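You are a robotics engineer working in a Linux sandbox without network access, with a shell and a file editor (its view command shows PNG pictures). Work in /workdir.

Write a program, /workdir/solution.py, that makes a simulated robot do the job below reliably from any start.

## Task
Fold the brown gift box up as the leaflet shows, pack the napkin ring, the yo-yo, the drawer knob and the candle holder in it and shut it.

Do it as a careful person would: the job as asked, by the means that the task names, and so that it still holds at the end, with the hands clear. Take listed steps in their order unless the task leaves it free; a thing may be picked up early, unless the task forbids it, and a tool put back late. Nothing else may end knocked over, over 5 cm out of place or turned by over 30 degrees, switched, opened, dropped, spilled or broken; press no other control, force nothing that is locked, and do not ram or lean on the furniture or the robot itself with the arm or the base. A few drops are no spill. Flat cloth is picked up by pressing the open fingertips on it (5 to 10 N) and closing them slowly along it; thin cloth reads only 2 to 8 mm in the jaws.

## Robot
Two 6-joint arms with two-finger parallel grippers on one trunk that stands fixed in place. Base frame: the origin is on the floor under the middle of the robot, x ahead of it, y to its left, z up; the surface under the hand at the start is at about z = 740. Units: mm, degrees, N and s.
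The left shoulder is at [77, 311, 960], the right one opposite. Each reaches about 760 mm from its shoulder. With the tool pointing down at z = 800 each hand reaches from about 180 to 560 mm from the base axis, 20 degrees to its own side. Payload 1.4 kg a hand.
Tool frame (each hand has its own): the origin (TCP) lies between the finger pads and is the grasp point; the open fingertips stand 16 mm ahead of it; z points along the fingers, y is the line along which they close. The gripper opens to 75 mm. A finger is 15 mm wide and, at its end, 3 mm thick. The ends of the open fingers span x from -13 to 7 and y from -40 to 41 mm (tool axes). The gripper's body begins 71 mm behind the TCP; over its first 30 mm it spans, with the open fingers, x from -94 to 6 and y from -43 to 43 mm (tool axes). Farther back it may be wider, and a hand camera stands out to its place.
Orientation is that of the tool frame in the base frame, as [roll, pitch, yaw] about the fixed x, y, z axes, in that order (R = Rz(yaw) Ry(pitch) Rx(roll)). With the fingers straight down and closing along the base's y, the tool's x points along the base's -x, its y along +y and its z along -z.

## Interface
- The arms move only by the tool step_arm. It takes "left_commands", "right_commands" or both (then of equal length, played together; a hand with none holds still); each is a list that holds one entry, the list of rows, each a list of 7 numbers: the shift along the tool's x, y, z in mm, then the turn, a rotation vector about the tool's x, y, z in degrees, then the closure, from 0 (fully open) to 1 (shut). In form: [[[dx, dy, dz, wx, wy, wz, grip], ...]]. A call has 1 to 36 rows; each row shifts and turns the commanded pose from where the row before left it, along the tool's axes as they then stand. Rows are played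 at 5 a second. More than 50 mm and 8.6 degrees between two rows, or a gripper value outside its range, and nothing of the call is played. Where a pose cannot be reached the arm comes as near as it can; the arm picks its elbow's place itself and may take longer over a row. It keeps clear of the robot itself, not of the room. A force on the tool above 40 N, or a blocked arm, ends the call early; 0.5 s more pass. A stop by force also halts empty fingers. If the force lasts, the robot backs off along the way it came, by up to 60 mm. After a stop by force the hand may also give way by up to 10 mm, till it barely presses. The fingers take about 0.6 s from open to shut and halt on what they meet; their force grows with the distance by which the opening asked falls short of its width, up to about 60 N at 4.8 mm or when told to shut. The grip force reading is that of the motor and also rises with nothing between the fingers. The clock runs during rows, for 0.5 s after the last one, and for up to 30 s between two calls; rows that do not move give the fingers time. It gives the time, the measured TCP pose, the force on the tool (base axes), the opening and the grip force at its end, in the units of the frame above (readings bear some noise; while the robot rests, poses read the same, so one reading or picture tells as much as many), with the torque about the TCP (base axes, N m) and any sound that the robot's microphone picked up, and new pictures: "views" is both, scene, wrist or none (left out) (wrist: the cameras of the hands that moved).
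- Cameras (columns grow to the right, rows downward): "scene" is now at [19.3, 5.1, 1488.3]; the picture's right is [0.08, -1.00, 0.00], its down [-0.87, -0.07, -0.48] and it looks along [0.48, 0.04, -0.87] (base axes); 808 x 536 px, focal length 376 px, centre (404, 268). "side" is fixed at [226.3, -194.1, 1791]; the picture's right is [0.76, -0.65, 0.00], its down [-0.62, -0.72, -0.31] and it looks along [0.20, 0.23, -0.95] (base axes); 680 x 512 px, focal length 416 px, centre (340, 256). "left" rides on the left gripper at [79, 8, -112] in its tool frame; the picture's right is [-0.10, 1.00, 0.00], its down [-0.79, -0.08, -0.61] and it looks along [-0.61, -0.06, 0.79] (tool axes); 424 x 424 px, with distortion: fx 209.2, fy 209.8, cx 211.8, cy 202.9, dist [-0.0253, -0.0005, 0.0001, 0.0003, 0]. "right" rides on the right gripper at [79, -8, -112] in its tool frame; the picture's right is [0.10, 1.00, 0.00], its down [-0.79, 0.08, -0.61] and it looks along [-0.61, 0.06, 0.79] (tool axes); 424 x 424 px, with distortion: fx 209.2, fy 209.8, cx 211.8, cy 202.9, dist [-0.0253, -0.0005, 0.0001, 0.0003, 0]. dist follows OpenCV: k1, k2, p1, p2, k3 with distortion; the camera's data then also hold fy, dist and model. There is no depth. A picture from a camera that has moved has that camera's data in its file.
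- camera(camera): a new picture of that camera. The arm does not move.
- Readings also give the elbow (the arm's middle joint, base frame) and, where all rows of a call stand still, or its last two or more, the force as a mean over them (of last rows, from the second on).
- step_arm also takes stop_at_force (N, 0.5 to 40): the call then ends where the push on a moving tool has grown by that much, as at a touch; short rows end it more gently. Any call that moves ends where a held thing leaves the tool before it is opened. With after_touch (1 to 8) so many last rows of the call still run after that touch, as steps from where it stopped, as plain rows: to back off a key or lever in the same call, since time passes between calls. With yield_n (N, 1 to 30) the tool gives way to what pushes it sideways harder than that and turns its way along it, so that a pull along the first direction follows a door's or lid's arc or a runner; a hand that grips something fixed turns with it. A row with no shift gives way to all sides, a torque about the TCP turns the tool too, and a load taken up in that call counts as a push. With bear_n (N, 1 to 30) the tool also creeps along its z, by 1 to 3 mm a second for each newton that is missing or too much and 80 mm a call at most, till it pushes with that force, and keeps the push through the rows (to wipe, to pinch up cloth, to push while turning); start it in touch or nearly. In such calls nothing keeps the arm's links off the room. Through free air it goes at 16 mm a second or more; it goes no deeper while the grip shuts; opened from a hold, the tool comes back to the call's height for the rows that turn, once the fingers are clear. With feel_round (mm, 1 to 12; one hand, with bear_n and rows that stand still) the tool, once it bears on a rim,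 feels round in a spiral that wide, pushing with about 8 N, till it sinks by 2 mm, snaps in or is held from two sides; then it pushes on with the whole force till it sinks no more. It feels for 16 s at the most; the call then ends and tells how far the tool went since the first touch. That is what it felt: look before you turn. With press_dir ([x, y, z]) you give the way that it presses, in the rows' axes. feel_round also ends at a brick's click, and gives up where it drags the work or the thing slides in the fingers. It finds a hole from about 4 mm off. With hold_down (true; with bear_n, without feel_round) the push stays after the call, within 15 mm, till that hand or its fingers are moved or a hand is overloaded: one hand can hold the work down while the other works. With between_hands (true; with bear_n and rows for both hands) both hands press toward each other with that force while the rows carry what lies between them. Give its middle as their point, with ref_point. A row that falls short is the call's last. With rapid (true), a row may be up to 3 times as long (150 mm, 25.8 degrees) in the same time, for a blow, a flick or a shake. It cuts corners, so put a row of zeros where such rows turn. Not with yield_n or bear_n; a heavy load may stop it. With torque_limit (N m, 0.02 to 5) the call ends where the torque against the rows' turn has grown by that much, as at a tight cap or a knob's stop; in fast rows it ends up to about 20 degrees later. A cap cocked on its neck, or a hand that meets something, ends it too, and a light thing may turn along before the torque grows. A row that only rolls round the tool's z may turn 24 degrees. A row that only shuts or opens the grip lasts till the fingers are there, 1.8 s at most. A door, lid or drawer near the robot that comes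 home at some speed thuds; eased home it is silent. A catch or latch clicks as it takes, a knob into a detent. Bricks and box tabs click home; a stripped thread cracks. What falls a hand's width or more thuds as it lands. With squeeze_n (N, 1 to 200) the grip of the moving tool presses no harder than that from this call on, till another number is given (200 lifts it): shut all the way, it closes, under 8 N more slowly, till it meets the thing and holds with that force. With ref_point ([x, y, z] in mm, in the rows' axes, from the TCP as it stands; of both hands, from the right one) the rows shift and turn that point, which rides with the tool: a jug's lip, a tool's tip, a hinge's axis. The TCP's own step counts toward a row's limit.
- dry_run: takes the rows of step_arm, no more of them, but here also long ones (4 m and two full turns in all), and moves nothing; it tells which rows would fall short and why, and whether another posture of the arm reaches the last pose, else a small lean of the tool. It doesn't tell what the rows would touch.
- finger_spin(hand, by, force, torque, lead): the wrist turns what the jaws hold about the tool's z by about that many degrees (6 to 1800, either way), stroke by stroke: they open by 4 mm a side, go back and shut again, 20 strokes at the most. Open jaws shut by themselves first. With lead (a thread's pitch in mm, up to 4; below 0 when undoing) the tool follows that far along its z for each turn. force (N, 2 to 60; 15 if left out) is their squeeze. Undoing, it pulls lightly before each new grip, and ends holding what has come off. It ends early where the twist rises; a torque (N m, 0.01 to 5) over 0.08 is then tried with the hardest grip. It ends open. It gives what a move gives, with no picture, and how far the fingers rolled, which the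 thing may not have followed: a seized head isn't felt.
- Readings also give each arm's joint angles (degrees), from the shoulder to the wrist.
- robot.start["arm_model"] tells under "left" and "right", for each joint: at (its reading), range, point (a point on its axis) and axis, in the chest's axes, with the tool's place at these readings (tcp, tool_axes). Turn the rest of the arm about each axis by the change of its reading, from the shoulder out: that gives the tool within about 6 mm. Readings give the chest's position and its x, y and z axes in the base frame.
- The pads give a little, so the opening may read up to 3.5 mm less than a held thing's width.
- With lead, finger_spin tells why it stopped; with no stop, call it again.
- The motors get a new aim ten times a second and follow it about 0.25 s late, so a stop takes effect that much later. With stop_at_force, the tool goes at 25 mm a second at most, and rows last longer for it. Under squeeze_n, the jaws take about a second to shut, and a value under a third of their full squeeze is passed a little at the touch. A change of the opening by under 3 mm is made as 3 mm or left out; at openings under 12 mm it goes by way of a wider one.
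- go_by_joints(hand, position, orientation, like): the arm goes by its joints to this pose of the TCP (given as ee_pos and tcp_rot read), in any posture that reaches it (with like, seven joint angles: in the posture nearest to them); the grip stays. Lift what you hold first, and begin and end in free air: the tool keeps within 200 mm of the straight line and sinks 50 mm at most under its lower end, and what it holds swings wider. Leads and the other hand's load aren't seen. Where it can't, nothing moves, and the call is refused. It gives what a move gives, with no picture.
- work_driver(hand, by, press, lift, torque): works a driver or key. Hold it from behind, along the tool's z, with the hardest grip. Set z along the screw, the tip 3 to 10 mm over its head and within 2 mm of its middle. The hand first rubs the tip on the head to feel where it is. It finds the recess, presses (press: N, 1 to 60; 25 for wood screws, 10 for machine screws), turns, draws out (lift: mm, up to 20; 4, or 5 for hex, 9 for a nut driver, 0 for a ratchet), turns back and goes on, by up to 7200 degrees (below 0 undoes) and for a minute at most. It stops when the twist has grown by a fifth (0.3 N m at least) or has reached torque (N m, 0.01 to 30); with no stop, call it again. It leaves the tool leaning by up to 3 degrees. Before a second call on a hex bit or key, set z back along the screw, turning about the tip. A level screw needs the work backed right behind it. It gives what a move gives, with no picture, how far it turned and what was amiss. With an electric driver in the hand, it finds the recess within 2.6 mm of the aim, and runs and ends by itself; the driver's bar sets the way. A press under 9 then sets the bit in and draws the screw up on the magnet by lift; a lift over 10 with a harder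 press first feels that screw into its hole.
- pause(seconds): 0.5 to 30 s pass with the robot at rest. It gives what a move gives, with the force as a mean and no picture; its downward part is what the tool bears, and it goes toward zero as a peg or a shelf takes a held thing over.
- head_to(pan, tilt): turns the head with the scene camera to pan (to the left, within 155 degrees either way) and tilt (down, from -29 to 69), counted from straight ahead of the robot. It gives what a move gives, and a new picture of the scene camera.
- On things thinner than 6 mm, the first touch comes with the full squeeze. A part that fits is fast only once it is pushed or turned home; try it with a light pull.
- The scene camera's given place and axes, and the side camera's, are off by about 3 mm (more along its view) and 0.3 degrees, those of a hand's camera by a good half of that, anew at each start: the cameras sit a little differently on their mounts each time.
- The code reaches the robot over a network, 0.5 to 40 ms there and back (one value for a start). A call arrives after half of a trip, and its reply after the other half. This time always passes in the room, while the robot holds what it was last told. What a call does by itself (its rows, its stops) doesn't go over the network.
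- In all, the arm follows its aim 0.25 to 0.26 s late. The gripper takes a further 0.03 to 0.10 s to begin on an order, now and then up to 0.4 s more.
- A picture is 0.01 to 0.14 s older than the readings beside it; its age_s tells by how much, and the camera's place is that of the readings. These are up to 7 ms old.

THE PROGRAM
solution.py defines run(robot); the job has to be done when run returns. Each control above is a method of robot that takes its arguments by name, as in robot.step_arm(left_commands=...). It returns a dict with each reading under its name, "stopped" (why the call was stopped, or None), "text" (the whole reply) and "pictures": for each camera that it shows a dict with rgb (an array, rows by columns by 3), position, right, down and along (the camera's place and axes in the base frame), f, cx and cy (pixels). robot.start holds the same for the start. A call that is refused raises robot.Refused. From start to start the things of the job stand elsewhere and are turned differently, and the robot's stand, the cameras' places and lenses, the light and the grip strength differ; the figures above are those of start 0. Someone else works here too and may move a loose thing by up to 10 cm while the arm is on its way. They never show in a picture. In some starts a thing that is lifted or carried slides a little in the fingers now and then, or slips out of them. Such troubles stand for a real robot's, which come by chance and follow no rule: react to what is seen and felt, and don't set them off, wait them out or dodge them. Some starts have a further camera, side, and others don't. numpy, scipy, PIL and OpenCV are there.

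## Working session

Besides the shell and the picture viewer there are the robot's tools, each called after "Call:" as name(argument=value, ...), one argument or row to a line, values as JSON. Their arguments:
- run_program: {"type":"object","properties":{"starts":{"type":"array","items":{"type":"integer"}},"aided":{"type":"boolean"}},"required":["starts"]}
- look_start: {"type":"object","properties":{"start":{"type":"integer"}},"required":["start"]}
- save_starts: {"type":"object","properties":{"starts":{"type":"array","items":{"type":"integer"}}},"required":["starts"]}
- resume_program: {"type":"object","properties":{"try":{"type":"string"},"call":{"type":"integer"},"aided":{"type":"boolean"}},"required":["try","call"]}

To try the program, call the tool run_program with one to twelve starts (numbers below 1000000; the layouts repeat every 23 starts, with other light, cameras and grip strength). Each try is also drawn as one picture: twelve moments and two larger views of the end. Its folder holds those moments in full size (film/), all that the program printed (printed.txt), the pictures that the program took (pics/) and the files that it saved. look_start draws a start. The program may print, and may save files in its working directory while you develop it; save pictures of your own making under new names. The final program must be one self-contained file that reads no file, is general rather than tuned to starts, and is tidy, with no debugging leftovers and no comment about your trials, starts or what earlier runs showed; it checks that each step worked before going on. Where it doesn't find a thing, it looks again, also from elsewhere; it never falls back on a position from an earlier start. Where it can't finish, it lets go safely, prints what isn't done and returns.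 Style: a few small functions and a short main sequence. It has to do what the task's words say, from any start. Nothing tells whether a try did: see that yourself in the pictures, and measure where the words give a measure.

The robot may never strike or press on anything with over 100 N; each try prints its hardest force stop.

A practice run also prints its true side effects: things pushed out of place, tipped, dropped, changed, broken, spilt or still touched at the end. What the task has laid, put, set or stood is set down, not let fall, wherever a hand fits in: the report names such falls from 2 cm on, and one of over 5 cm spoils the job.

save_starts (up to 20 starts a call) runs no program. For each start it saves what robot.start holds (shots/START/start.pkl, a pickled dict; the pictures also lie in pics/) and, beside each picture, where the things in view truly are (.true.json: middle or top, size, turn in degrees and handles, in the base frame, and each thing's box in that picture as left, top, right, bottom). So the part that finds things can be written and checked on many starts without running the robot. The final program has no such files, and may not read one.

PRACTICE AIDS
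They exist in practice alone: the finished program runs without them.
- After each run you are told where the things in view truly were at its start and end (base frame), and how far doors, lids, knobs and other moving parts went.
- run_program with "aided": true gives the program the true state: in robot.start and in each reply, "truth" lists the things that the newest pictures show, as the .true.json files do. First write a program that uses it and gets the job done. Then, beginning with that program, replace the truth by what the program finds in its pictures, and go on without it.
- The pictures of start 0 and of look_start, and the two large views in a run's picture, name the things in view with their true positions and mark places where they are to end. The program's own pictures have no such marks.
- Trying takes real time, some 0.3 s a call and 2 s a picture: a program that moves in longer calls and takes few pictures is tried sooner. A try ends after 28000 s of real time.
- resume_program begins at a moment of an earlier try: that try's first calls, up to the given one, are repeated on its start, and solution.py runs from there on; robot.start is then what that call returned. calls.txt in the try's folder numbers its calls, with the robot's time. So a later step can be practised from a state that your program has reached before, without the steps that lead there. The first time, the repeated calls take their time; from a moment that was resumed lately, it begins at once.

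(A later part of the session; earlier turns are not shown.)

```bash
cd /workdir && cat src/c_task.py
```

```text
# ---------------------------------------------------------------- the job

FOLDING_POSE, ROLLING_POSE = Frame(373, -97, -96), Frame(455, -115, -103)
WING_POSE, PACKING_POSE = Frame(310, -60, -86), Frame(340, -5, -180)
PARKING = {"left": [(x, y) for y in (285, 380) for x in (430, 350, 270)], "right": [(x, -445) for x in (430, 350, 510, 270)]}
PLACES = {"napkin ring": (11, -17, -54), "yo-yo": (46, 26, 46), "drawer knob": (-44, -21, -62), "candle holder": (-24, 26, -56)}
GRIPS = [(0, 0), (0, 30), (0, -30), *((tilt, 0) for tilt in (10, 20, -10, -20, 30, 40))]  # the tool's lean and turn
LOCKED = {"front wall": 89, "wall top": 85, "inner wall": 94, "left side": 89, "right side": 89,
          "left front ear": 90, "right front ear": 90}
WALL, HALF_WIDTH, HALF_DEPTH = 45, 91.5, 61.5
FINGER = np.array([(x, y, -up) for up, back, half in ((0, 6, 2.5), (8, 13, 4.2), (16, 20, 6), (24, 27, 9), (32, 34, 12))
                   for x in (6, -back) for y in (half, -half)])  # the shut fingers, from their tip


def xz(v, y=0):
    return np.array([v[0], y, v[1]])


def under(angle, tilt, length, depth=12):
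    """Where, out and up from its hinge, a shut fingertip holds a flap at an angle."""
    face = 103 - tilt
    if angle < face:
        return length * cs(angle) + 1.5 * cs(angle - 90) - depth * cs(face) + 2.5 * cs(face - 90) + (0, 1.5)
    return (length - depth) * cs(angle) + 4 * cs(angle - 90) + (0, 1.5)


def in_the_way(place):
    """Whether a place is on the strip of the table that the folding needs."""
    return -420 < place[1] < 240


def grasp(place, height, R, gap=0):
    """The way that has the middle of the jaws at a height over a place."""
    return Way(place + height * Z, R, gap, tip=np.zeros(3))


def fingertip(gap, side=1):
    return np.array([0, side * gap / 2, 16])


class Job(Scene):
    def attempt(self, action, expected=()):
        """Do something, get clear if it goes wrong, and look at what came of it. Passes on the action's result."""
        result = None
        try:
            result = action()
        except Failed as trouble:
            print("Trouble:", trouble)
            self.hands.recover()
        self.look(expected)
        return result

    def fold(self, pose, action, expected):
        """Work hinges, with the box near a pose, till they are seen to rest near the expected angles."""
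        for _ in range(4):
            self.bring(pose, 30)
            self.attempt(action, expected)
            if all(self.folds[name] > angle - 9 for name, angle in expected.items()):
                return
        if any(self.folds[name] < 0.7 * angle for name, angle in expected.items()):
            raise Failed(f"the {' and '.join(expected)} would not fold")

    def bring(self, pose, slack=12):
        """Clear the table round a pose and move the box there."""
        for _ in range(12):
            strays = [name for name, place in self.last_seen.items() if in_the_way(place)]
            if strays:
                self.attempt(partial(self.clear_away, strays[0]))
            elif np.linalg.norm(pose.origin - self.box.origin) < slack and abs(wrap(pose.yaw - self.box.yaw)) < slack / 3:
                return
            else:
                tray = min(self.folds["left side"], self.folds["right side"]) > 45
                self.attempt(partial(self.carry if tray else self.slide, pose))
        raise Failed("the box could not be brought where the hands can work it")

    def angle(self, side):
        return np.clip(self.folds[side], 65, 92)

    def calibrate(self):
        """Let each hand's camera see the flat blank, to learn where the hand truly is."""
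        for hand, arm in self.hands.arm.items():
            for _ in range(3):
                box, views = self.box, list(arm.views)
                centre = Frame(*np.clip(box.origin[:2], (390, -150), (410, 80)), -90).side(hand)
                for at, R in (((90, -80, 140), tool(-100, -30, 15)), ((100, -70, 90), tool(-70, 0, 25)),
                              ((100, 60, 100), tool(-60, 0, 40)), ((60, -20, 100), tool(-10, -90, 20))):
                    self.hands.move(hand, [centre.way(at, R)])
                    refine(arm, self.picture(hand), box)
                self.look()
                if len(arm.views) > len(views) and np.linalg.norm(self.box.origin - box.origin) < 3:
                    break
                arm.views = views

    def hold(self, hand, way, force=16):
        """Press the card down with the shut fingertips."""
        self.hands.travel(hand, way._replace(at=way.at + 20 * Z))
        self.hands.touch(hand, way, force)

    def slide(self, goal):
        """Slide and turn the flat blank toward a pose, under a fingertip of each hand."""
        start, shift, ways = self.box.origin, goal.origin - self.box.origin, {}
        turn = np.clip((goal.yaw - self.box.yaw + 135) % 360 - 135, -50, 50)
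        for hand, s in SIDE.items():
            points = [start + u * shift + rot(Z, (u - 0.5) * turn) @ (0, 112 * s, 3) for u in np.linspace(0, 1, 31)]
            R = self.hands.arm[hand].choose(lambda R: [Way(p, R) for p in points[::10]],
                       [tool(180 - s * aside, 110 * s, tilt) for aside in (0, 60, 120) for tilt in (20, 32, 45)])
            self.hold(hand, Way(points[0], R), 10)
            ways[hand] = [Way(b, R, 0, 6.5 * (b - a) / np.linalg.norm(b - a) - 10 * Z) for a, b in zip(points, points[1:])]
        self.hands.play({hand: each[:1] for hand, each in ways.items()}, 12, 0)
        self.hands.play(ways, 12)
        self.hands.steer({hand: each[-1:] for hand, each in ways.items()})

    def crease_side(self, hand):
        """Start a side's fold: one hand holds it down while the other lifts the blank by its far edge."""
        lifter, hands = OTHER[hand], self.hands
        self.hold(hand, self.box.side(hand).way((114, 0, 3), tool(-90, 0, 25)))
        hinge, span = self.box.side(lifter).sub(-HALF_WIDTH, 0), 2 * HALF_WIDTH + WALL

        def way(at, push=(0, 0)):
            return hinge.way(xz(at), tool(-90, 0, 12), 30, xz(push), fingertip(30, -1))

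        def arc(angles):
            return [way((span - 3) * cs(a), -6 * cs(a)) for a in angles]

        hands.travel(lifter, way((span + 14, 20)))
        hands.touch(lifter, way((span + 12, 0)), 6)
        hands.move(lifter, [way((span, 0), (-10, -6)), way((span - 2, 0), (-8, -3))], 4)
        hands.move(lifter, arc(range(0, 46, 5)), 8)
        hands.move(lifter, arc(range(45, 9, -5)) + [way((span - 3) * cs(8), (-2, 0)), way((span + 25, 25))], 12)

    def sweep(self, hand, hinge, R, length, start, top, dip=0):
        """Fold a flap over to an angle with the finger that is under it, and ease it back.

        The finger dips so much deeper while the flap stands upright, where it would slip off most easily."""
        def arc(angle, force):
            depth = 12 + np.interp(angle, (27, 55, 115, 150), (0, dip, dip, 0))
            return hinge.way(xz(under(angle, 42, length, depth)), R, 0, xz(force * cs(max(angle, 42) + 90)))

        force = self.hands.crank(hand, arc, start, top)
        back = [arc(a, force * max(a - top + 50, 0) / 50) for a in range(top, 70, -10)]
        self.hands.move(hand, [*back, hinge.way((length, 0, 55), R)], 8)

    def fold_side(self, hand):
        self.hold(OTHER[hand], self.box.side(OTHER[hand]).way((10, 0, 3), tool(-90, 0, 25)))
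        hinge, R = self.box.side(hand).sub(HALF_WIDTH, 0), tool(-90, 0, 40)
        self.hands.travel(hand, hinge.way((69, 0, 15), R))
        self.hands.move(hand, [hinge.way((x, 0, 2), R) for x in (57, 41)], 10)
        self.sweep(hand, hinge, R, WALL, 20, 152)

    def fold_ears(self, hand):
        self.hold(OTHER[hand], self.box.side(OTHER[hand]).way((25, -5, 3), tool(-90, 0, 9)))
        frame, lean = self.box.side(hand), rot(Y, 93 - self.angle(hand + " side"))
        if self.folds[hand + " back ear"] < 78:
            self.push_ear(hand, frame, lean, tool(-90, -90, 6))
        if self.folds[hand + " front ear"] < 78:
            self.push_ear(hand, frame.sub(0, 0, 0, -1), lean, tool(-15, -90, 8))

    def push_ear(self, hand, frame, lean, upright):
        """Push an ear round with a finger, low at first so that the side does not give way instead."""
        def way(angle, off=0, lift=0):
            turn, share = lean @ rot(Z, angle), np.clip(angle / 95, 0, 1) ** 2
            R, height, ahead = rot(Y, 37 - 12 * share) @ upright, 11 + 18 * share, -turn @ X
            hull = FINGER @ R.T
            off += 1.5 + (hull[hull @ lean @ Z < 46 - height] @ ahead).max()
            at = (HALF_WIDTH, 58.2, 1.5 + lift) + turn @ (off, 42 - 4 * share, height)
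            return frame.way(at, R, 0, np.clip(angle / 30, 0, 2.5) * ahead * (lift == 0))

        self.hands.travel(hand, way(-25, 8, 4))
        self.hands.move(hand, [way(a) for a in range(-20, 161, 10)], 6)
        self.hands.move(hand, [way(a, 2, 1) for a in range(160, 105, -18)] + [way(106, 4, 50)], 12)

    def pinch(self, hand, way, gap=36):
        """Take hold of a standing wall."""
        self.hands.travel(hand, way._replace(at=way.at - 50 * way.R[:, 2], gap=gap))
        self.hands.hover(hand, way._replace(gap=gap), 15)
        self.hands.move(hand, [way], wait=5)

    def side_grip(self, wall, y, lean):
        """The point and the tool's axes for pinching a side that stands at an angle, leant toward the front."""
        return xz((HALF_WIDTH, 1.5) + max(16, 14 + abs(lean) / 7) * cs(wall), y), rot(Y, 90 - wall) @ tool(-90, -90, lean)

    def hold_side(self, hand):
        """Pinch a side, set it upright and press the tray down by it."""
        frame = self.box.side(hand)
        self.pinch(hand, frame.way(*self.side_grip(self.angle(hand + " side"), 15, 9)))
        self.hands.move(hand, [frame.way(*self.side_grip(91, 15, 9), 0, -14 * Z)], 5)

    def nudge_side(self, hand):
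        """Push a side upright, so that its ears come down level."""
        out, against = (self.box.side(hand).way((x, -30, 33), tool(-90, -50, 35), 0, -push * X)
                        for x, push in ((122, 0), (93, 2)))
        self.hands.travel(hand, out)
        self.hands.move(hand, [against, against, out], 6)

    def by_a_side(self, plan, leans):
        """Pinch a side with whichever hand and lean reach best, and go along plan(side, lean)."""
        def strain(option):
            ways = plan(*option[1:])
            return self.hands.arm[option[0]].strain([backed(ways[0], 50), *ways])

        options = [(hand, side, lean) for lean in leans for side in ("right", "left") for hand in (side, OTHER[side])]
        hand, *grip = min(options, key=strain)
        ways = plan(*grip)
        self.pinch(hand, ways[0])
        self.hands.move(hand, ways, 6)
        self.hands.let_go(hand)

    def crease_end(self, end):
        """Start the fold of the front or back wall by tipping the tray onto it."""
        pivot = np.array([0, end * HALF_DEPTH, 0])

        def plan(side, lean):
            at, R = self.side_grip(self.angle(side + " side"), end * 25, lean)
            return [self.box.side(side).way(pivot + rot(X, -end * a) @ (at - pivot), rot(X, -end * a) @ R, 0,
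                                            -min(a / 3, 7) * Z) for a in (*range(0, 56, 7), *range(56, -1, -7))]

        self.by_a_side(plan, (40, 30, 20, 10) if end > 0 else (-22, -10, 0))

    def carry(self, place):
        """Slide the tray to a place."""
        start = self.box
        shift, turn = (place.origin - start.origin)[:2], wrap(place.yaw - start.yaw)

        def plan(side, lean):
            grip = self.side_grip(self.angle(side + " side"), 0, lean)
            return [Frame(*(start.origin[:2] + u * shift), start.yaw + u * turn).side(side).way(*grip, 0, -2 * (u > 0) * Z)
                    for u in np.linspace(0, 1, 9)]

        self.by_a_side(plan, (9, 20, 0, -10))

    def at_front(self, at, tilt, gap=0, push=(0, 0), finger=-1):
        """The left hand's inner (-1) or outer fingertip, so far out and up from the front wall's hinge."""
        hinge = self.box.side("left").sub(55, -HALF_DEPTH, -90)
        return hinge.way(xz(at), rot(X, -22) @ tool(90, 0, tilt), gap, xz(push), fingertip(gap, finger))

    def curl_front(self):
        """Raise the front wall by the inner wall, and roll that over the ears."""
        def behind(wall, roll, force):
            tilt = np.interp(wall + roll, (70, 105, 150), (28, 10, 0))
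            at = WALL * cs(wall) + 7 * cs(wall + min(0.8 * roll, 90)) + under(wall + roll, tilt, 44, 13)
            return self.at_front(at, tilt, np.clip((roll - 55) * 1.6, 0, 52), force * cs(wall + roll + 90))

        self.hands.travel("left", self.at_front((112, 12), 28))
        self.hands.move("left", [self.at_front((80, 12), 28)], 10)
        self.hands.move("left", [behind(a, a / 6, a / 30) for a in range(25, 91, 5)], 6)
        self.folds.update({"wall top": 55, "inner wall": 50})
        self.hands.move("left", [behind(90, a, 5.5) for a in range(15, 146, 5)], 5)

    def curl_again(self):
        """Take a curled front wall between the fingers: one sets it upright, the other turns the inner wall down."""
        def astride(wall, height, tilt, gap):
            push = 3 * cs(wall + 90) + (0, (gap - 75) / 10)
            return self.at_front(height * cs(wall) + 1.5 * cs(wall - 90) + (0, 1.5), tilt, gap, push, 1)

        wall = np.clip(self.folds["front wall"], 30, 90)
        self.hands.travel("left", self.at_front((WALL * cs(wall)[0] + 16, 22), 40, 75, finger=1))
        self.hands.move("left", [astride(a, 34, 40, 75) for a in np.linspace(wall, 92, 8)], 6)
        self.hands.move("left", [astride(92, 36 - 22 * u, 35 - 35 * u, 60 - 34 * u) for u in np.linspace(0, 1, 9)], 5)

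    def roll_front(self):
        """Roll the front wall over the ears, pinch it double as low as the fingers go and press the tabs home."""
        hands, low = self.hands, self.at_front((-21, 10), 0, 26, (0, -1))
        self.hold_side("right")
        self.nudge_side("left")
        if self.folds["wall top"]:
            self.curl_again()
        else:
            self.curl_front()
        if hands.arm["left"].error() @ self.box.R @ Y < -14:
            raise Failed("the inner wall is caught on an ear")
        hands.steer({"left": [low]})
        hands.move("left", [low])
        hands.let_go("right")
        hands.move("left", [self.at_front((-8, 10), 0, 8, (0, -1))], wait=6)
        self.press_tabs("left", "right")

    def press_tabs(self, hand, presser):
        """Bear on the wall's top while the hand that pinches it works the tabs over their slots."""
        hands, arm = self.hands, self.hands.arm[hand]
        pinch = Way(arm.point(), arm.way.R)
        hands.move(hand, [pinch._replace(gap=8)])
        hands.bear(presser, self.box.side(presser).way((55, self.box.local(arm.point())[1] + 3, 50), tool(-90, 0, 25)), 18)
        for gap in (8, 5, 0, 8, 0):
            hands.move(hand, [pinch._replace(gap=gap)] * 6 + [pinch._replace(gap=16)], wait=4)
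            if "click" in hands.heard:
                self.folds.update(LOCKED)
                break
        hands.let_go(hand, 70)

    def fold_flap(self, hand, hinge, press, lean, top, dip):
        """Fold a flap of the raised lid right over: the lid is pressed down till the flap lands on a finger."""
        hands, R = self.hands, rot(Y, 44) @ tool(-90, -90, lean)
        hands.travel(hand, hinge.way((62, 0, 16), R), 100)
        hands.touch(hand, hinge.way((62, 0, 2), R), 5)
        hands.move(hand, [hinge.way((x, 0, z), R) for x, z in ((62, 12), (50, 10), (26, 9), (26, 4))], 10)
        hands.travel(OTHER[hand], press._replace(at=press.at + 55 * Z), 100)
        hands.move(OTHER[hand], [press._replace(push=-4 * Z)], 6, wait=0)
        hands.touch(OTHER[hand], press, 16)
        self.sweep(hand, hinge, R, 37, 27, top, dip)
        hands.withdraw(hand, 100)
        hands.rise(OTHER[hand], 100)

    def fold_wing(self, hand):
        press = self.box.side(OTHER[hand]).way((10, 155, 3), tool(-80, -35, 28))
        self.fold_flap(hand, self.box.side(hand).sub(87, 168), press, 18, 185, 6)

    def fold_lid_flap(self):
        press = self.box.way((0, 150, 3), tool(0, -90, 30))
        self.fold_flap("right", self.box.sub(0, 220, 90), press, 0, 94, 2)

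    def nudge_back_ears(self):
        """Push the back ears in: one that stands out jams the back wall."""
        for s in (-1, 1):
            out, against = (self.box.way((56 * s, y, 33), tool(90, 90, 15), 0, -push * Y) for y, push in ((84, 0), (54, 1)))
            self.hands.travel("right", out, 90)
            self.hands.move("right", [against, against, out], 6)

    def raise_lid_again(self):
        """A lid that has been shut before folds too soon: push the back wall upright, then stroke on up the lid."""
        hinge, R = self.box.sub(15, HALF_DEPTH, 90), tool(-90, 0, 40)
        self.hands.travel("right", hinge.way((85, 0, 12), R), 130)
        self.hands.move("right", [hinge.way((45, 0, 8), R)], 10)
        self.hands.crank("right", lambda a, force: hinge.way(xz(under(a, 42, WALL)), R, 0, xz(force * cs(a + 90))), 27, 92)
        self.hands.move("right", [hinge.way(xz((2, WALL + 3) + u * cs(147)), tool(-90, 0, 40 - 0.3 * u), 0, (-4, 0, -u / 30))
                                  for u in range(0, 60, 8)], 5)

    def raise_lid(self):
        """Lift the lid from behind, the back wall first, till it leans over the box."""
        hinge = self.box.sub(15, HALF_DEPTH, 90)

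        def behind(wall, lid):
            tilt, depth = np.interp(wall + lid, (90, 150), (40, 16)), np.interp(wall + lid, (75, 125), (22, 56))
            at = WALL * cs(wall) + under(wall + lid, tilt, 113.5, depth)
            return hinge.way(xz(at), tool(-90, 0, tilt), 0, xz(depth / 20 * cs(wall + lid + 90)))

        self.nudge_back_ears()
        self.hands.travel("right", hinge.way((185, 0, 14), tool(-90, 0, 40)), 130)
        self.hands.move("right", [hinge.way((165, 0, 12), tool(-90, 0, 40))], 10)
        self.hands.move("right", [behind(a, a / 5) for a in range(20, 91, 5)], 10)
        self.hands.move("right", [behind(90, a) for a in range(20, 61, 5)], 5)

    def on_lid(self, lid, span, push=(0, 0)):
        """One fingertip is on the lid's middle, the other is so far ahead along it and so deep under its face."""
        gap, at = np.hypot(*span), (1, WALL + 1.5) + 59 * cs(lid + 90) + 1.5 * cs(lid)
        R = tool(-90, 0, 90 - lid - azimuth(span))
        return self.box.sub(15, HALF_DEPTH, 90).way(xz(at), R, gap, xz(push), fingertip(gap, -1))

    def tuck_flap(self):
        """Hook the leading finger over the lid's flap and lead that in behind the front wall."""
        def hooked(lid, flap):
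            push = (flap - 52) / 12 * cs(lid - 77) + cs(lid + 193)
            return self.on_lid(lid, (54.5, 1.5) + 26 * cs(flap) + 1.5 * cs(flap - 90), push)

        self.hands.move("right", [self.on_lid(57, gap * cs(10), (-1, -1)) for gap in range(15, 73, 8)], 5)
        self.hands.move("right", [hooked(57, a) for a in range(52, 100, 10)], 5)
        self.hands.steer({"right": [hooked(a, 112) for a in (58, 64, 70, 75)]}, 3)
        unhook = [self.on_lid(75 + 5 * u, (48 + 26 * u, 26 - 20 * u), (0, -2 - 2 * u)) for u in np.linspace(0, 1, 6)]
        self.hands.move("right", unhook, 4)

    def shut(self):
        """Tuck the lid's flap in, unless it is in already, while the left hand holds the box; then press the lid home."""
        hands, anchor = self.hands, self.box.way((-18, -54, 50), tool(0, -85, 66))
        if self.folds["lid"] < 70:
            hands.bear("left", anchor, 20)
            if self.folds["lid"] < 20:
                self.raise_lid()
            else:
                self.raise_lid_again()
            self.tuck_flap()
            hands.move("left", [anchor, anchor._replace(at=self.box.at(-18, -95, 58))], 8)
        else:
            hands.travel("right", self.on_lid(70, (74, -10)), 130)
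        hands.steer({"right": [self.on_lid(a, (74, -10), (0, -3)) for a in (86, 92)]})
        hands.rise("right", 100)

    def sight(self, hand, place, R):
        """Where exactly the hand's camera shows the thing that should be at a place on the table."""
        self.hands.travel(hand, grasp(np.maximum(place, (255, -np.inf, 0)), 75, R, 75), 100)
        seen = ThingView(self.picture(hand), place[:2] - 150, place[:2] + 150).on_table(self.box, self.folds, 6)
        for each in seen.values():
            if np.linalg.norm(each - place) < 25:
                return each
        raise Failed("a thing is no longer where it was")

    def pick(self, hand, place, R):
        hands = self.hands
        hands.hover(hand, grasp(place, 52, R, 75), 20)
        hands.hover(hand, grasp(place, 22, R, 75), 15)
        hands.move(hand, [grasp(place, 22, R)], wait=5, squeeze_n=30)
        if not 15 < hands.arm[hand].width < 60:
            raise Failed("the jaws missed a thing")

    def put(self, hand, place, R, height):
        """Set the held thing down from a height, and go back up."""
        hands = self.hands
        hands.hover(hand, grasp(place, height, R), 20)
        hands.hover(hand, grasp(place, 52, R), 10)
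        hands.hover(hand, grasp(place, 25, R), 10)
        hands.move(hand, [grasp(place, 21, R)._replace(push=-2 * Z)], 5)
        hands.move(hand, [grasp(place, 21, R), grasp(place, 21, R, hands.arm[hand].width + 12)], wait=4, squeeze_n=200)
        hands.rise(hand, height)

    def move_thing(self, hand, start, R, route, goal, R_goal, height):
        """Carry a thing low along a route, then at a height to its goal; after a mishap, put it back if still held."""
        self.pick(hand, start, R)
        try:
            route = [grasp(start, 64, R), *(grasp(place, 64, R_goal) for place in route)]
            self.hands.move(hand, [*route, grasp(route[-1].at, height - 64, route[-1].R)], 25, wait=0)
            self.put(hand, goal, R_goal, height)
        except Failed:
            if self.hands.arm[hand].holding:
                self.hands.rise(hand, 120)
                self.put(hand, start, R, 120)
            raise

    def park(self, name):
        """Move a thing out of the way of the folding, to where its hand can take it from straight above."""
        start = self.things[name]
        hand = "left" if start[1] > self.box.origin[1] else "right"
        spots = [np.r_[spot, TABLE] for spot in PARKING[hand]]
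        spots = [spot for spot in spots if self.table.vacancy(spot) == max(map(self.table.vacancy, spots))]

        def lean(place, tilt, turn):
            heading = azimuth((60, 300 * SIDE[hand]) - place[:2]) if tilt > 0 else 180 - SIDE[hand] * turn
            return tool(heading, heading, tilt)

        def plan(option):
            return [grasp(place, z, lean(place, *option[1:])) for place in (start, option[0]) for z in (22, 64, 100)]

        goal, *grip = self.hands.arm[hand].choose(plan, [(spot, *grip) for grip in GRIPS for spot in spots])
        height = 64 if self.folds["left side"] < 45 else 115
        R = lean(start, *grip)
        self.move_thing(hand, self.sight(hand, start, R), R, [], goal, lean(goal, *grip), height)

    def clear_away(self, name):
        del self.last_seen[name]
        if in_the_way(self.find(name)):
            self.park(name)

    def pack(self, name):
        """Put a thing in its place in the box, going round the open lid. Tells whether it went there."""
        start, (x, y, heading) = self.find(name), PLACES[name]
        hand = "left" if start[1] > self.box.origin[1] else "right"
        arm, R_goal = self.hands.arm[hand], self.box.R @ tool(heading)

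        def plan(R):
            return [grasp(start, z, R) for z in (22, 100)]

        R = arm.choose(plan, [tool(180 - SIDE[hand] * turn) for turn in (0, 30, -30, 60)])
        if arm.strain(plan(R)) > 6:
            self.park(name)
            return False
        route = [(x, -125)] if hand == "left" else [(-150, min(self.box.local(start)[1], 330)), (-140, 80)]
        route = [self.box.at(*each) for each in route]
        self.move_thing(hand, self.sight(hand, start, R), R, route, self.box.at(x, y, 3), R_goal, 87)
        return True

    def repack(self, name, found):
        """Move a thing that has fallen into the box to its place there."""
        (x, y, heading), names = PLACES[name], list(PLACES)
        packed = [PLACES[each][:2] for each in names[:names.index(name)]]

        def clearance(turn):
            tips = found + np.outer((-42, 42), cs(turn + 90))
            return min([((HALF_WIDTH, HALF_DEPTH) - abs(np.r_[tips, tips - 32 * cs(turn)])).min(),
                        *(np.linalg.norm(tips - other, axis=1).min() - 24 for other in packed)])

        turn = max(range(-90, 91, 10), key=clearance)
        hand, start, R = "left" if turn < 0 else "right", self.box.at(*found, 3), self.box.R @ tool(turn)
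        self.hands.travel(hand, grasp(start, 87, R, 75), 110)
        self.move_thing(hand, start, R, [], self.box.at(x, y, 3), self.box.R @ tool(heading), 87)
        return True

    # ------------------------------------------------------------ the leaflet's steps

    def lay_out(self):
        self.hands.robot.head_to(pan=GAZES[-1][0], tilt=GAZES[-1][1])
        self.look()
        self.calibrate()
        for name in PLACES:
            self.find(name)
        self.bring(FOLDING_POSE)
        self.calibrate()

    def raise_sides(self):
        for hand in SIDE:
            self.fold(FOLDING_POSE, partial(self.crease_side, hand), {f"{hand} side": 14})
        for hand in SIDE:
            self.fold(FOLDING_POSE, partial(self.fold_side, hand), {f"{hand} side": 78})

    def turn_ears_in(self):
        for hand in SIDE:
            self.fold(FOLDING_POSE, partial(self.fold_ears, hand),
                      {f"{hand} side": 64, f"{hand} back ear": 87, f"{hand} front ear": 87})
        self.fold(FOLDING_POSE, partial(self.crease_end, 1), {"back wall": 19})

    def lock_front(self):
        self.bring(ROLLING_POSE)
        self.fold(ROLLING_POSE, partial(self.crease_end, -1), {"front wall": 22})
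        self.hands.heard = ""
        for _ in range(4):
            self.bring(ROLLING_POSE, 30)
            self.attempt(self.roll_front, {"front wall": 89})
            if "click" in self.hands.heard and self.folds["front wall"] > 65:
                self.folds.update(LOCKED)
                self.loose -= set(LOCKED)
                return
        raise Failed("the inner wall's tabs would not lock")

    def fold_lid(self):
        self.bring(WING_POSE)
        for hand in SIDE:
            self.fold(WING_POSE, partial(self.fold_wing, hand), {f"{hand} wing": 96})
        self.bring(PACKING_POSE)
        self.fold(PACKING_POSE, self.fold_lid_flap, {"flap": 54})

    def pack_things(self):
        for name, place in PLACES.items():
            before, found = self.edges_inside(), None
            for _ in range(6):
                put = self.attempt(partial(self.pack, name) if found is None else partial(self.repack, name, found))
                found = self.newcomer(before) if put or name not in self.things else None
                if found is not None and np.linalg.norm(found - place[:2]) < (25 if put else 10):
                    break
            if found is None:
                raise Failed(f"the {name} could not be packed")
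        self.last_seen.clear()

    def shut_lid(self):
        for _ in range(4):
            self.attempt(self.shut, {"back wall": 88, "lid": 92})
            if self.folds["back wall"] + self.folds["lid"] > 173:
                return
            self.bring(PACKING_POSE, 45)
        raise Failed("the lid would not stay shut")
```

```bash
cd /workdir && cat src/b_eye.py src/d_run.py
```

```text
# ---------------------------------------------------------------- the cameras

HALF_OUTLINE = [(70.5, 256.7), (82, 220), (87, 220), (87, 212.7), (124, 198.7), (124, 153.5), (121, 146.7),
                (113, 131.7), (100, 117.7), (95, 113.7), (95, 111.7), (125, 111.7), (135, 93), (135, 58.2),
                (136.5, 58.2), (136.5, -58.2), (135, -58.2), (135, -96.5), (125.5, -116.3), (95, -116.3),
                (95, -106.5), (88.3, -106.5), (88.3, -113.5), (85.7, -155.3), (67, -155.3), (66, -158.6),
                (35, -158.6), (34, -155.3)]
OUTLINE = np.array(HALF_OUTLINE + [(-x, y) for x, y in HALF_OUTLINE[::-1]])
GAZES = [(-15, 58), (10, 58), (-3, 64)]
MOUNT = {hand: (np.array([79.2, 7.7 * s, -112.1]), rot(Z, 90 + 5.58 * s) @ rot(X, -37.78)) for hand, s in SIDE.items()}


def band(near, far, near_width, far_width):
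    return [(near_width, near), (far_width, far), (-far_width, far), (-near_width, near)][::1 if far > near else -1]


# Each panel's parent and its corners, anticlockwise from one end of its hinge to the other.
PANELS = {"floor": (None, band(-61.5, 61.5, 91.5, 91.5)),
          "front wall": ("floor", band(-61.5, -106.5, 93, 93)),
          "wall top": ("front wall", band(-106.5, -113.5, 88.3, 88.3)),
          "inner wall": ("wall top", band(-113.5, -156, 88.3, 85.7)),
          "back wall": ("floor", band(61.5, 106.5, 93, 93)),
          "lid": ("back wall", band(106.5, 220, 87, 87)),
          "flap": ("lid", band(220, 256.7, 82, 70.5))}
PANELS.update({f"{hand} {name}": (parent.format(hand), [(-s * x, y) for x, y in corners[::-s]])
               for hand, s in SIDE.items() for name, parent, corners in (
    ("side", "floor", [(91.5, -58.2), (136.5, -58.2), (136.5, 58.2), (91.5, 58.2)]),
    ("back ear", "{} side", [(135, 58.2), (135, 93), (125, 111.7), (95, 111.7), (95, 58.2)]),
    ("front ear", "{} side", [(95, -58.2), (95, -116.3), (125.5, -116.3), (135, -96.5), (135, -58.2)]),
    ("wing", "lid", [(87, 111), (100, 117.7), (113, 131.7), (124, 153.5), (124, 198.7), (87, 212.7)]))})


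@lru_cache(4096)
def slab(name, *angles):
    """The corners of both faces of a panel, its own hinge and those of its parents being at these angles."""
    points = np.array([(x, y, z) for x, y in PANELS[name][1] for z in (0, 3.0)])
    for angle in angles:
        name, corners = PANELS[name]
        a, b = np.array([(*corners[0], 1.5), (*corners[-1], 1.5)])
        points = a + (points - a) @ rot((a - b) / np.linalg.norm(a - b), -angle)
    return points


def chain(name, folds):
    return (folds[name], *chain(PANELS[name][0], folds)) if PANELS[name][0] else ()


def ramp(value, low, high):
    return np.clip((value - low) / (high - low), 0, 1)


def border(polygon, step=4):
    """Points along the longer edges of a clockwise polygon, and the outward normals there."""
    points, normals = [], []
    for a, b in zip(polygon, np.roll(polygon, -1, 0)):
        length = np.linalg.norm(b - a)
        if length >= 9:
            t = (b - a) / length
            for d in np.linspace(2.5, length - 2.5, max(2, int(length / step))):
                points.append([*(a + d * t), 0])
                normals.append([-t[1], t[0], 0])
    return np.array(points), np.array(normals)


class Picture:
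    def __init__(self, data):
        self.data, self.position = data, np.array(data["position"], float)
        self.axes = Rotation.from_matrix(np.c_[data["right"], data["down"], data["along"]]).as_matrix()
        rgb = cv2.GaussianBlur(data["rgb"].astype("f4"), (0, 0), 0.7) + 4
        self.tan = np.log(rgb[..., 1] / rgb[..., 2]) + 0.25 * np.log(rgb[..., 1])
        self.colour = np.log(rgb) @ np.array([[1, 0, 0], [-1, 1, 1], [0, -1, 0]], "f4")  # red, yellow, light
        self.dark = cv2.dilate((rgb.max(2) < 70).astype("u1"), np.ones((5, 5)))

    def mount(self, hand, q, shift):
        """Place the camera on a hand whose true joint angles are q."""
        p, R = forward(hand, q)
        self.position, self.axes = p + np.r_[shift[:2], 0] + R @ MOUNT[hand][0], R @ MOUNT[hand][1]
        return self

    def project(self, points):
        c, d = self.data, (points - self.position) @ self.axes
        xy = d[..., :2] / np.maximum(d[..., 2:], 1)
        r2 = np.minimum((xy * xy).sum(-1, keepdims=True), 4)
        k1, k2 = c.get("dist", (0, 0))[:2]
        return xy * (1 + r2 * (k1 + r2 * k2)) * (c["f"], c.get("fy", c["f"])) + (c["cx"], c["cy"])

    def outline(self, box, reach):
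        """Points of the flat blank's rim, the pixels where the rim is seen near them, and its normals there."""
        points, normals = border(OUTLINE)
        points, normals = points @ box.R.T + box.origin, normals @ box.R.T
        points[:, 2] += 3 * (((self.position - points) * normals).sum(1) < 0)
        uv = self.project(points)
        n = (self.project(points + np.cross(normals, Z)) - uv)[:, ::-1] * (-1, 1)
        n *= (np.sign(((self.project(points + normals) - uv) * n).sum(1)) / np.linalg.norm(n, axis=1))[:, None]
        offsets = np.arange(-reach - 1, reach + 1.01, 0.25)
        grid = (uv[:, None] + offsets[:, None] * n[:, None] - 0.5).astype("f4")
        profile = cv2.remap(self.tan, grid, None, cv2.INTER_LINEAR)
        fall = profile[:, :-8] - profile[:, 8:]
        fall[cv2.remap(self.dark, grid, None, cv2.INTER_NEAREST, borderValue=1)[:, 4:-4] > 0] = 0
        seen = fall.max(1) > 0.08
        return points[seen], (uv + offsets[4:-4][fall.argmax(1), None] * n)[seen], n[seen]

    def misfit(self, points, pixels, normals):
        return ((self.project(points) - pixels) * normals).sum(1)


def refine(arm, picture, box):
    """Refine the arm's joint offsets, and its shift against the head's view, by its hand's picture of the flat blank."""
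    def mounted(picture, q, errors):
        return picture.mount(arm.hand, q + errors[:6], errors[6:])

    q, tries, spread = arm.bent(), [], np.r_[np.full(6, 2), 5, 3]
    for guess in [(0,) * 4] if arm.views else [(0,) * 4, (0, 1, -2, 3), (0, -1, 2, -2)]:
        errors = np.r_[arm.offset, arm.shift[:2]] + np.pad(guess, (0, 4))
        for reach in (30, 20, 12, 8, 5, 3, 3):
            rim = mounted(picture, q, errors).outline(box, reach)
            fit = least_squares(lambda e: np.r_[mounted(picture, q, e).misfit(*rim), e / spread / 1.5], errors,
                                loss="cauchy", f_scale=max(0.5, reach / 5), max_nfev=10)
            errors = fit.x
        tries.append(((abs(fit.fun) < 0.7).sum(), errors, rim))
    matched, errors, rim = max(tries, key=lambda each: each[0])
    if matched > 60:
        arm.views.append((picture, q, rim))
        errors = least_squares(lambda e: np.concatenate([mounted(p, q, e).misfit(*rim) / 10 for p, q, rim in arm.views]
                                                        + [e / spread]), errors, loss="soft_l1", f_scale=2).x
        arm.offset, arm.shift[:2] = errors[:6], errors[6:]
        arm.way = Way(arm.point(), arm.pose()[1], arm.way.gap)


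class TopView:
    """A picture redrawn as a map of a level plane, one pixel a millimetre, in colours relative to the table's."""

    def __init__(self, picture, low, high, height):
        self.low, self.eye, self.height = np.array(low, float), picture.position, TABLE + height
        x, y = np.meshgrid(np.arange(low[0], high[0]), np.arange(low[1], high[1]))
        pixels = picture.project(np.dstack([x, y, np.full(x.shape, self.height)])).astype("f4") - 0.5
        colour = cv2.remap(picture.colour, pixels, None, cv2.INTER_LINEAR)
        sample = colour[::5, ::5][colour[::5, ::5, 2] > 3.9]
        counts, edges = np.histogram(sample[:, 0] + sample[:, 1], 40, (0.14, 0.54))
        usual = edges[np.convolve(counts, np.hanning(9), "same").argmax()]
        self.colour = colour - np.median(sample[abs(sample[:, 0] + sample[:, 1] - usual) < 0.06], 0)
        self.warm = self.colour[..., 0] + self.colour[..., 1]
        self.grey = np.maximum(ramp(-self.warm, 0.1, 0.2), colour[..., 2] < 1)

    def pixels(self, points):
        share = (self.eye[2] - self.height) / (self.eye[2] - points[..., 2:])
        return self.eye[:2] + (points - self.eye)[..., :2] * share - self.low

    def draw(self, box, folds):
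        """How warm the box would look: 1 on level panels and more on steep ones."""
        canvas = np.zeros(self.warm.shape, "u1")
        for points in sorted((slab(name, *chain(name, folds)) for name in PANELS), key=lambda p: p[:, 2].mean()):
            hull = cv2.convexHull((16 * self.pixels(box.origin + points @ box.R.T)).astype("i4"))
            cv2.fillConvexPoly(canvas, hull, 100 + 25 * ramp(np.hypot(*(points[1] - points[0])[:2]), 1.2, 2.7), cv2.LINE_AA, 4)
        return canvas


class BoxView(TopView):
    """Finds the box by the card's colour."""

    def __init__(self, picture):
        super().__init__(picture, (80, -560), (880, 480), 3)
        card = ramp(self.warm / np.clip(np.median(self.warm[self.warm > 0.14]), 0.16, 0.35), 0.3, 0.7).astype("f4")
        core = cv2.erode(card, np.ones((7, 7))) * (self.warm < 0.45) + 1e-4
        level = cv2.blur(self.warm * core, (71, 71)) / cv2.blur(core, (71, 71))
        self.card = card * (1 + 0.25 * ramp(self.warm - level, 0.005, 0.045))
        self.weight = (1 - 0.6 * self.grey).astype("f4")

    def agreement(self, box, folds):
        """The share of the box's outline that has card just inside it and none just outside."""
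        shape = (self.draw(box, folds) > 50).astype("u1")
        inside, outside = (cv2.distanceTransform(s, cv2.DIST_L2, 3) for s in (shape, 1 - shape))
        inside, outside = self.card[(abs(inside - 5) < 1) & (self.grey < 0.5)], self.card[abs(outside - 5) < 1]
        return min(np.r_[inside > 0.5, 0].mean(), np.r_[outside < 0.6, 0].mean())

    def search(self, folds):
        """The pose anywhere on the table at which the box covers the most card."""
        card, found = ((np.minimum(self.card, 1) - 0.5) * self.weight ** 2).astype("f4"), []
        small = np.pad(cv2.resize(card, None, fx=0.25, fy=0.25, interpolation=cv2.INTER_AREA), 20)
        near = np.array([400, -50])
        for yaw in range(0, 360, 5):
            shape = (self.draw(Frame(*near, yaw), folds)[2::4, 2::4] > 50).astype("u1")
            x, y, w, h = cv2.boundingRect(shape)
            _, best, _, corner = cv2.minMaxLoc(cv2.matchTemplate(small, shape[y:y + h, x:x + w].astype("f4"), cv2.TM_CCORR))
            found.append((best, *(near + 4 * (np.array(corner) - (x + 20, y + 20))), yaw))
        return Frame(*max(found)[1:])

    def find(self, box, folds, doubt):
        """The agreement, pose and folds of the box: near where it was last seen, else anywhere."""
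        fits = [self.fit(box, folds, doubt)] if box else []
        if not fits or self.agreement(*fits[0]) < 0.93:
            fits.append(self.fit(self.search(folds), folds, doubt))
        return max(((self.agreement(*fit), *fit) for fit in fits), key=lambda each: each[0])

    def fit(self, box, folds, doubt):
        """The pose and the hinges' angles that explain the picture best; doubt tells how far each may be off."""
        x, y = (box.at(0, 50)[:2] - self.low).astype(int)
        part = np.s_[max(y - 260, 0):y + 260, max(x - 260, 0):x + 260]
        start, spread = np.array([0.0, 0, 0, *(folds[name] for name in doubt)]), np.array([50, 50, 20, *doubt.values()])

        def state(p):
            return box.sub(*p[:3]), {**folds, **dict(zip(doubt, p[3:]))}

        def misfit(p, blur):
            error = (self.draw(*state(p))[part] / np.float32(100) - self.card[part]) * self.weight[part]
            error = cv2.resize(error, None, fx=0.5, fy=0.5, interpolation=cv2.INTER_AREA)
            return np.r_[cv2.GaussianBlur(error, (0, 0), blur / 2).ravel() / 2, (p - start) / spread]

        p = start.copy()
        for blur in (10, 10, 6, 6, 4, 3, 2, 2):
            for k in np.flatnonzero(spread[3:] > 20) + 3 if blur == 6 else ():
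                p[k] = min(range(0, 121, 10), key=lambda a: (misfit(np.r_[p[:k], a, p[k + 1:]], 3) ** 2).sum())
            steps = np.diag(np.r_[0.5, 0.5, 0.2, np.ones(len(doubt))] * blur)
            slopes = np.array([misfit(p + d, blur) - misfit(p - d, blur) for d in steps]) / 2
            p = p - steps @ np.linalg.solve(slopes @ slopes.T, slopes @ misfit(p, blur))
        return state(p)


def disc(outer, inner=-1):
    r = np.hypot(*np.mgrid[-outer:outer + 1, -outer:outer + 1])
    kernel = ((inner < r) & (r <= outer)).astype("f4")
    return kernel / kernel.sum()


# A thing's height of middle; how its reddest, least yellow, darkest and lightest parts look against the table.
LOOKS = {"napkin ring": (15, 0.25, 0.03, -1.2, -0.43), "yo-yo": (15, -0.13, 0.19, 0.12, 0.42),
         "drawer knob": (19, 0.15, -0.11, -0.88, -0.13), "candle holder": (9, -0.12, 0.18, -0.53, 0.31)}


class ThingView(TopView):
    """Finds the small round things."""

    def __init__(self, picture, low=(140, -620), high=(800, 560)):
        super().__init__(picture, low, high, 14)
        light = self.colour[..., 2]
        usual = median_filter(cv2.blur(light * (self.grey < 0.5), (3, 9))[::8], (19, 1))
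        self.light = light - cv2.resize(usual, light.shape[::-1])
        odd = np.maximum(ramp(self.warm, 0.1, 0.2), ramp(abs(self.light), 0.18, 0.32)).astype("f4")
        self.odd = cv2.morphologyEx(odd, cv2.MORPH_CLOSE, (disc(5) > 0).astype("u1"))
        self.odd[:, np.arange(low[0], high[0]) < BODY[0] + 17] = 0  # the robot's base and its shadow
        self.foreign = cv2.blur(self.grey, (13, 13)) > 0.8

    def on_table(self, box, folds, tolerance=3.5):
        covered = self.foreign | (cv2.dilate(self.draw(box, folds), np.ones((9, 9))) > 50)
        odd = self.odd * ~covered
        around = 1 - cv2.filter2D(1 - np.maximum(odd, covered), -1, disc(44, 36), borderType=cv2.BORDER_CONSTANT)
        return self.name(odd, cv2.filter2D(odd, -1, disc(17)) - around, tolerance)

    def vacancy(self, place):
        """How bare the table is round a place; all bare places are as good as each other."""
        x, y = np.round(self.pixels(place + 14 * Z)).astype(int)
        return -max((self.odd[y - 40:y + 41, x - 40:x + 41] * disc(40)).sum(), 0.03)

    def name(self, odd, score, tolerance):
        """Where the things are that look most like the blobs with the best scores."""
        places, costs, index = [], [], np.indices(odd.shape, "f4")[::-1]
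        while score.max() > 0.45 and len(places) < 10:
            _, best, _, (x, y) = cv2.minMaxLoc(score)
            cv2.circle(score, (x, y), 38, 0, -1)
            part, centre = np.s_[..., max(y - 50, 0):y + 50, max(x - 50, 0):x + 50], np.array([x, y])
            for _ in range(5):
                r = np.hypot(*(index[part] - centre[:, None, None]))
                weight = odd[part] * (r < 34)
                centre = (index[part] * weight).sum((1, 2)) / weight.sum()
            red, yellow, _ = self.colour[part[1:]][r < 17].T
            look = np.r_[np.percentile(red - yellow, 85), np.percentile(yellow, 15),
                         np.percentile(self.light[part][r < 17], (10, 90))]
            places.append(self.low + centre)
            doubt = 5 * (1 - best) + 1.5 * ramp(abs(places[-1][1]), 430, 490)  # the floor shows past the table's ends
            costs.append([np.linalg.norm((look - known[1:]) / (0.055, 0.06, 0.3, 0.3)) + doubt for known in LOOKS.values()])
        found = {}
        for blob, k in zip(*linear_sum_assignment(np.minimum(np.reshape(costs, (-1, 4)), tolerance))):
            if costs[blob][k] < tolerance:
                name, (height, *_) = list(LOOKS.items())[k]
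                share = (self.eye[2] - TABLE - height) / (self.eye[2] - self.height)
                found[name] = np.r_[self.eye[:2] + (places[blob] - self.eye[:2]) * share, TABLE]
        return found


class Scene:
    """What the cameras have shown of the box and of the things."""

    def __init__(self, hands):
        self.hands, self.box, self.view, self.table = hands, None, None, None
        self.things, self.last_seen = {}, {}
        self.folds, self.loose = dict.fromkeys(list(PANELS)[1:], 0), set()

    def picture(self, camera):
        picture = Picture(self.hands.robot.camera(camera=camera)["pictures"][camera])
        if camera in SIDE:
            arm = self.hands.arm[camera]
            picture.mount(camera, arm.bent() + arm.offset, arm.shift)
        return picture

    def look(self, expected=()):
        """Take the hands away and see where everything is; the hinges that were worked should be at these angles."""
        self.hands.clear()
        self.folds.update(expected)
        self.loose.update(expected)
        doubt = {name: 100 if name in expected else 4 for name in PANELS if name in self.loose}
        for pan, tilt in GAZES:
            picture = self.picture("scene")
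            agreement, box, folds = BoxView(picture).find(self.box, self.folds, doubt)
            if agreement > 0.75:
                self.box, self.folds, self.view, self.table = box, folds, picture, ThingView(picture)
                self.things = self.table.on_table(box, folds)
                self.last_seen.update(self.things)
                return
            self.hands.robot.head_to(pan=pan, tilt=tilt)
        raise Failed("the box is not to be seen")

    def find(self, name):
        """Where a thing lies on the table; the hands' cameras look where the head's cannot."""
        for x, y in ((255, 200), (255, 450), (430, 420)):
            for hand in SIDE:
                if name not in self.things:
                    self.hands.move(hand, [Way(np.array([x, y * SIDE[hand], TABLE + 180]), tool(180), 75)])
                    for camera in (hand, "scene"):
                        self.things = {**ThingView(self.picture(camera)).on_table(self.box, self.folds), **self.things}
                    self.hands.withdraw(hand)
        self.last_seen.update(self.things)
        if name not in self.things:
            raise Failed(f"the {name} is not to be seen")
        return self.things[name]

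    def edges_inside(self):
        """How sharply the colour changes over the box's floor, one pixel a millimetre."""
        x, y = np.meshgrid(np.arange(-90, 91), np.arange(-60, 61))
        pixels = self.view.project(self.box.origin + np.dstack([x, y, np.full(x.shape, 20)]) @ self.box.R.T)
        inside = cv2.remap(self.view.colour, pixels.astype("f4") - 0.5, None, cv2.INTER_LINEAR)
        return np.linalg.norm(np.dstack(np.gradient(inside, axis=(0, 1))), axis=2)

    def newcomer(self, before):
        """Where in the box a thing lies that was not among the edges seen before, if there is one."""
        new = ramp(self.edges_inside() - cv2.dilate(before, np.ones((5, 5))), 0, 0.06) ** 2
        score = cv2.filter2D(new, -1, disc(27) + disc(27, 22) / 3, borderType=cv2.BORDER_CONSTANT)
        if score.max() > 0.2:
            return np.argwhere(score > 0.9 * score.max()).mean(0)[::-1] - (90, 60)


def run(robot):
    job = Job(Hands(robot))
    steps = {"laying the blank out": job.lay_out,
             "raising the sides": job.raise_sides,
             "turning the ears in": job.turn_ears_in,
             "locking the front wall": job.lock_front,
             "folding the lid's wings and flap": job.fold_lid,
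             "packing the things": job.pack_things,
             "shutting the lid": job.shut_lid}
    for done, step in enumerate(steps.values()):
        try:
            step()
        except (Failed, robot.Refused) as trouble:
            with suppress(Failed, robot.Refused):
                job.hands.recover()
            print(f"Stopped: {trouble}. Not done: {', '.join(list(steps)[done:])}.")
            return
    print("The box is folded, packed and shut.")
```

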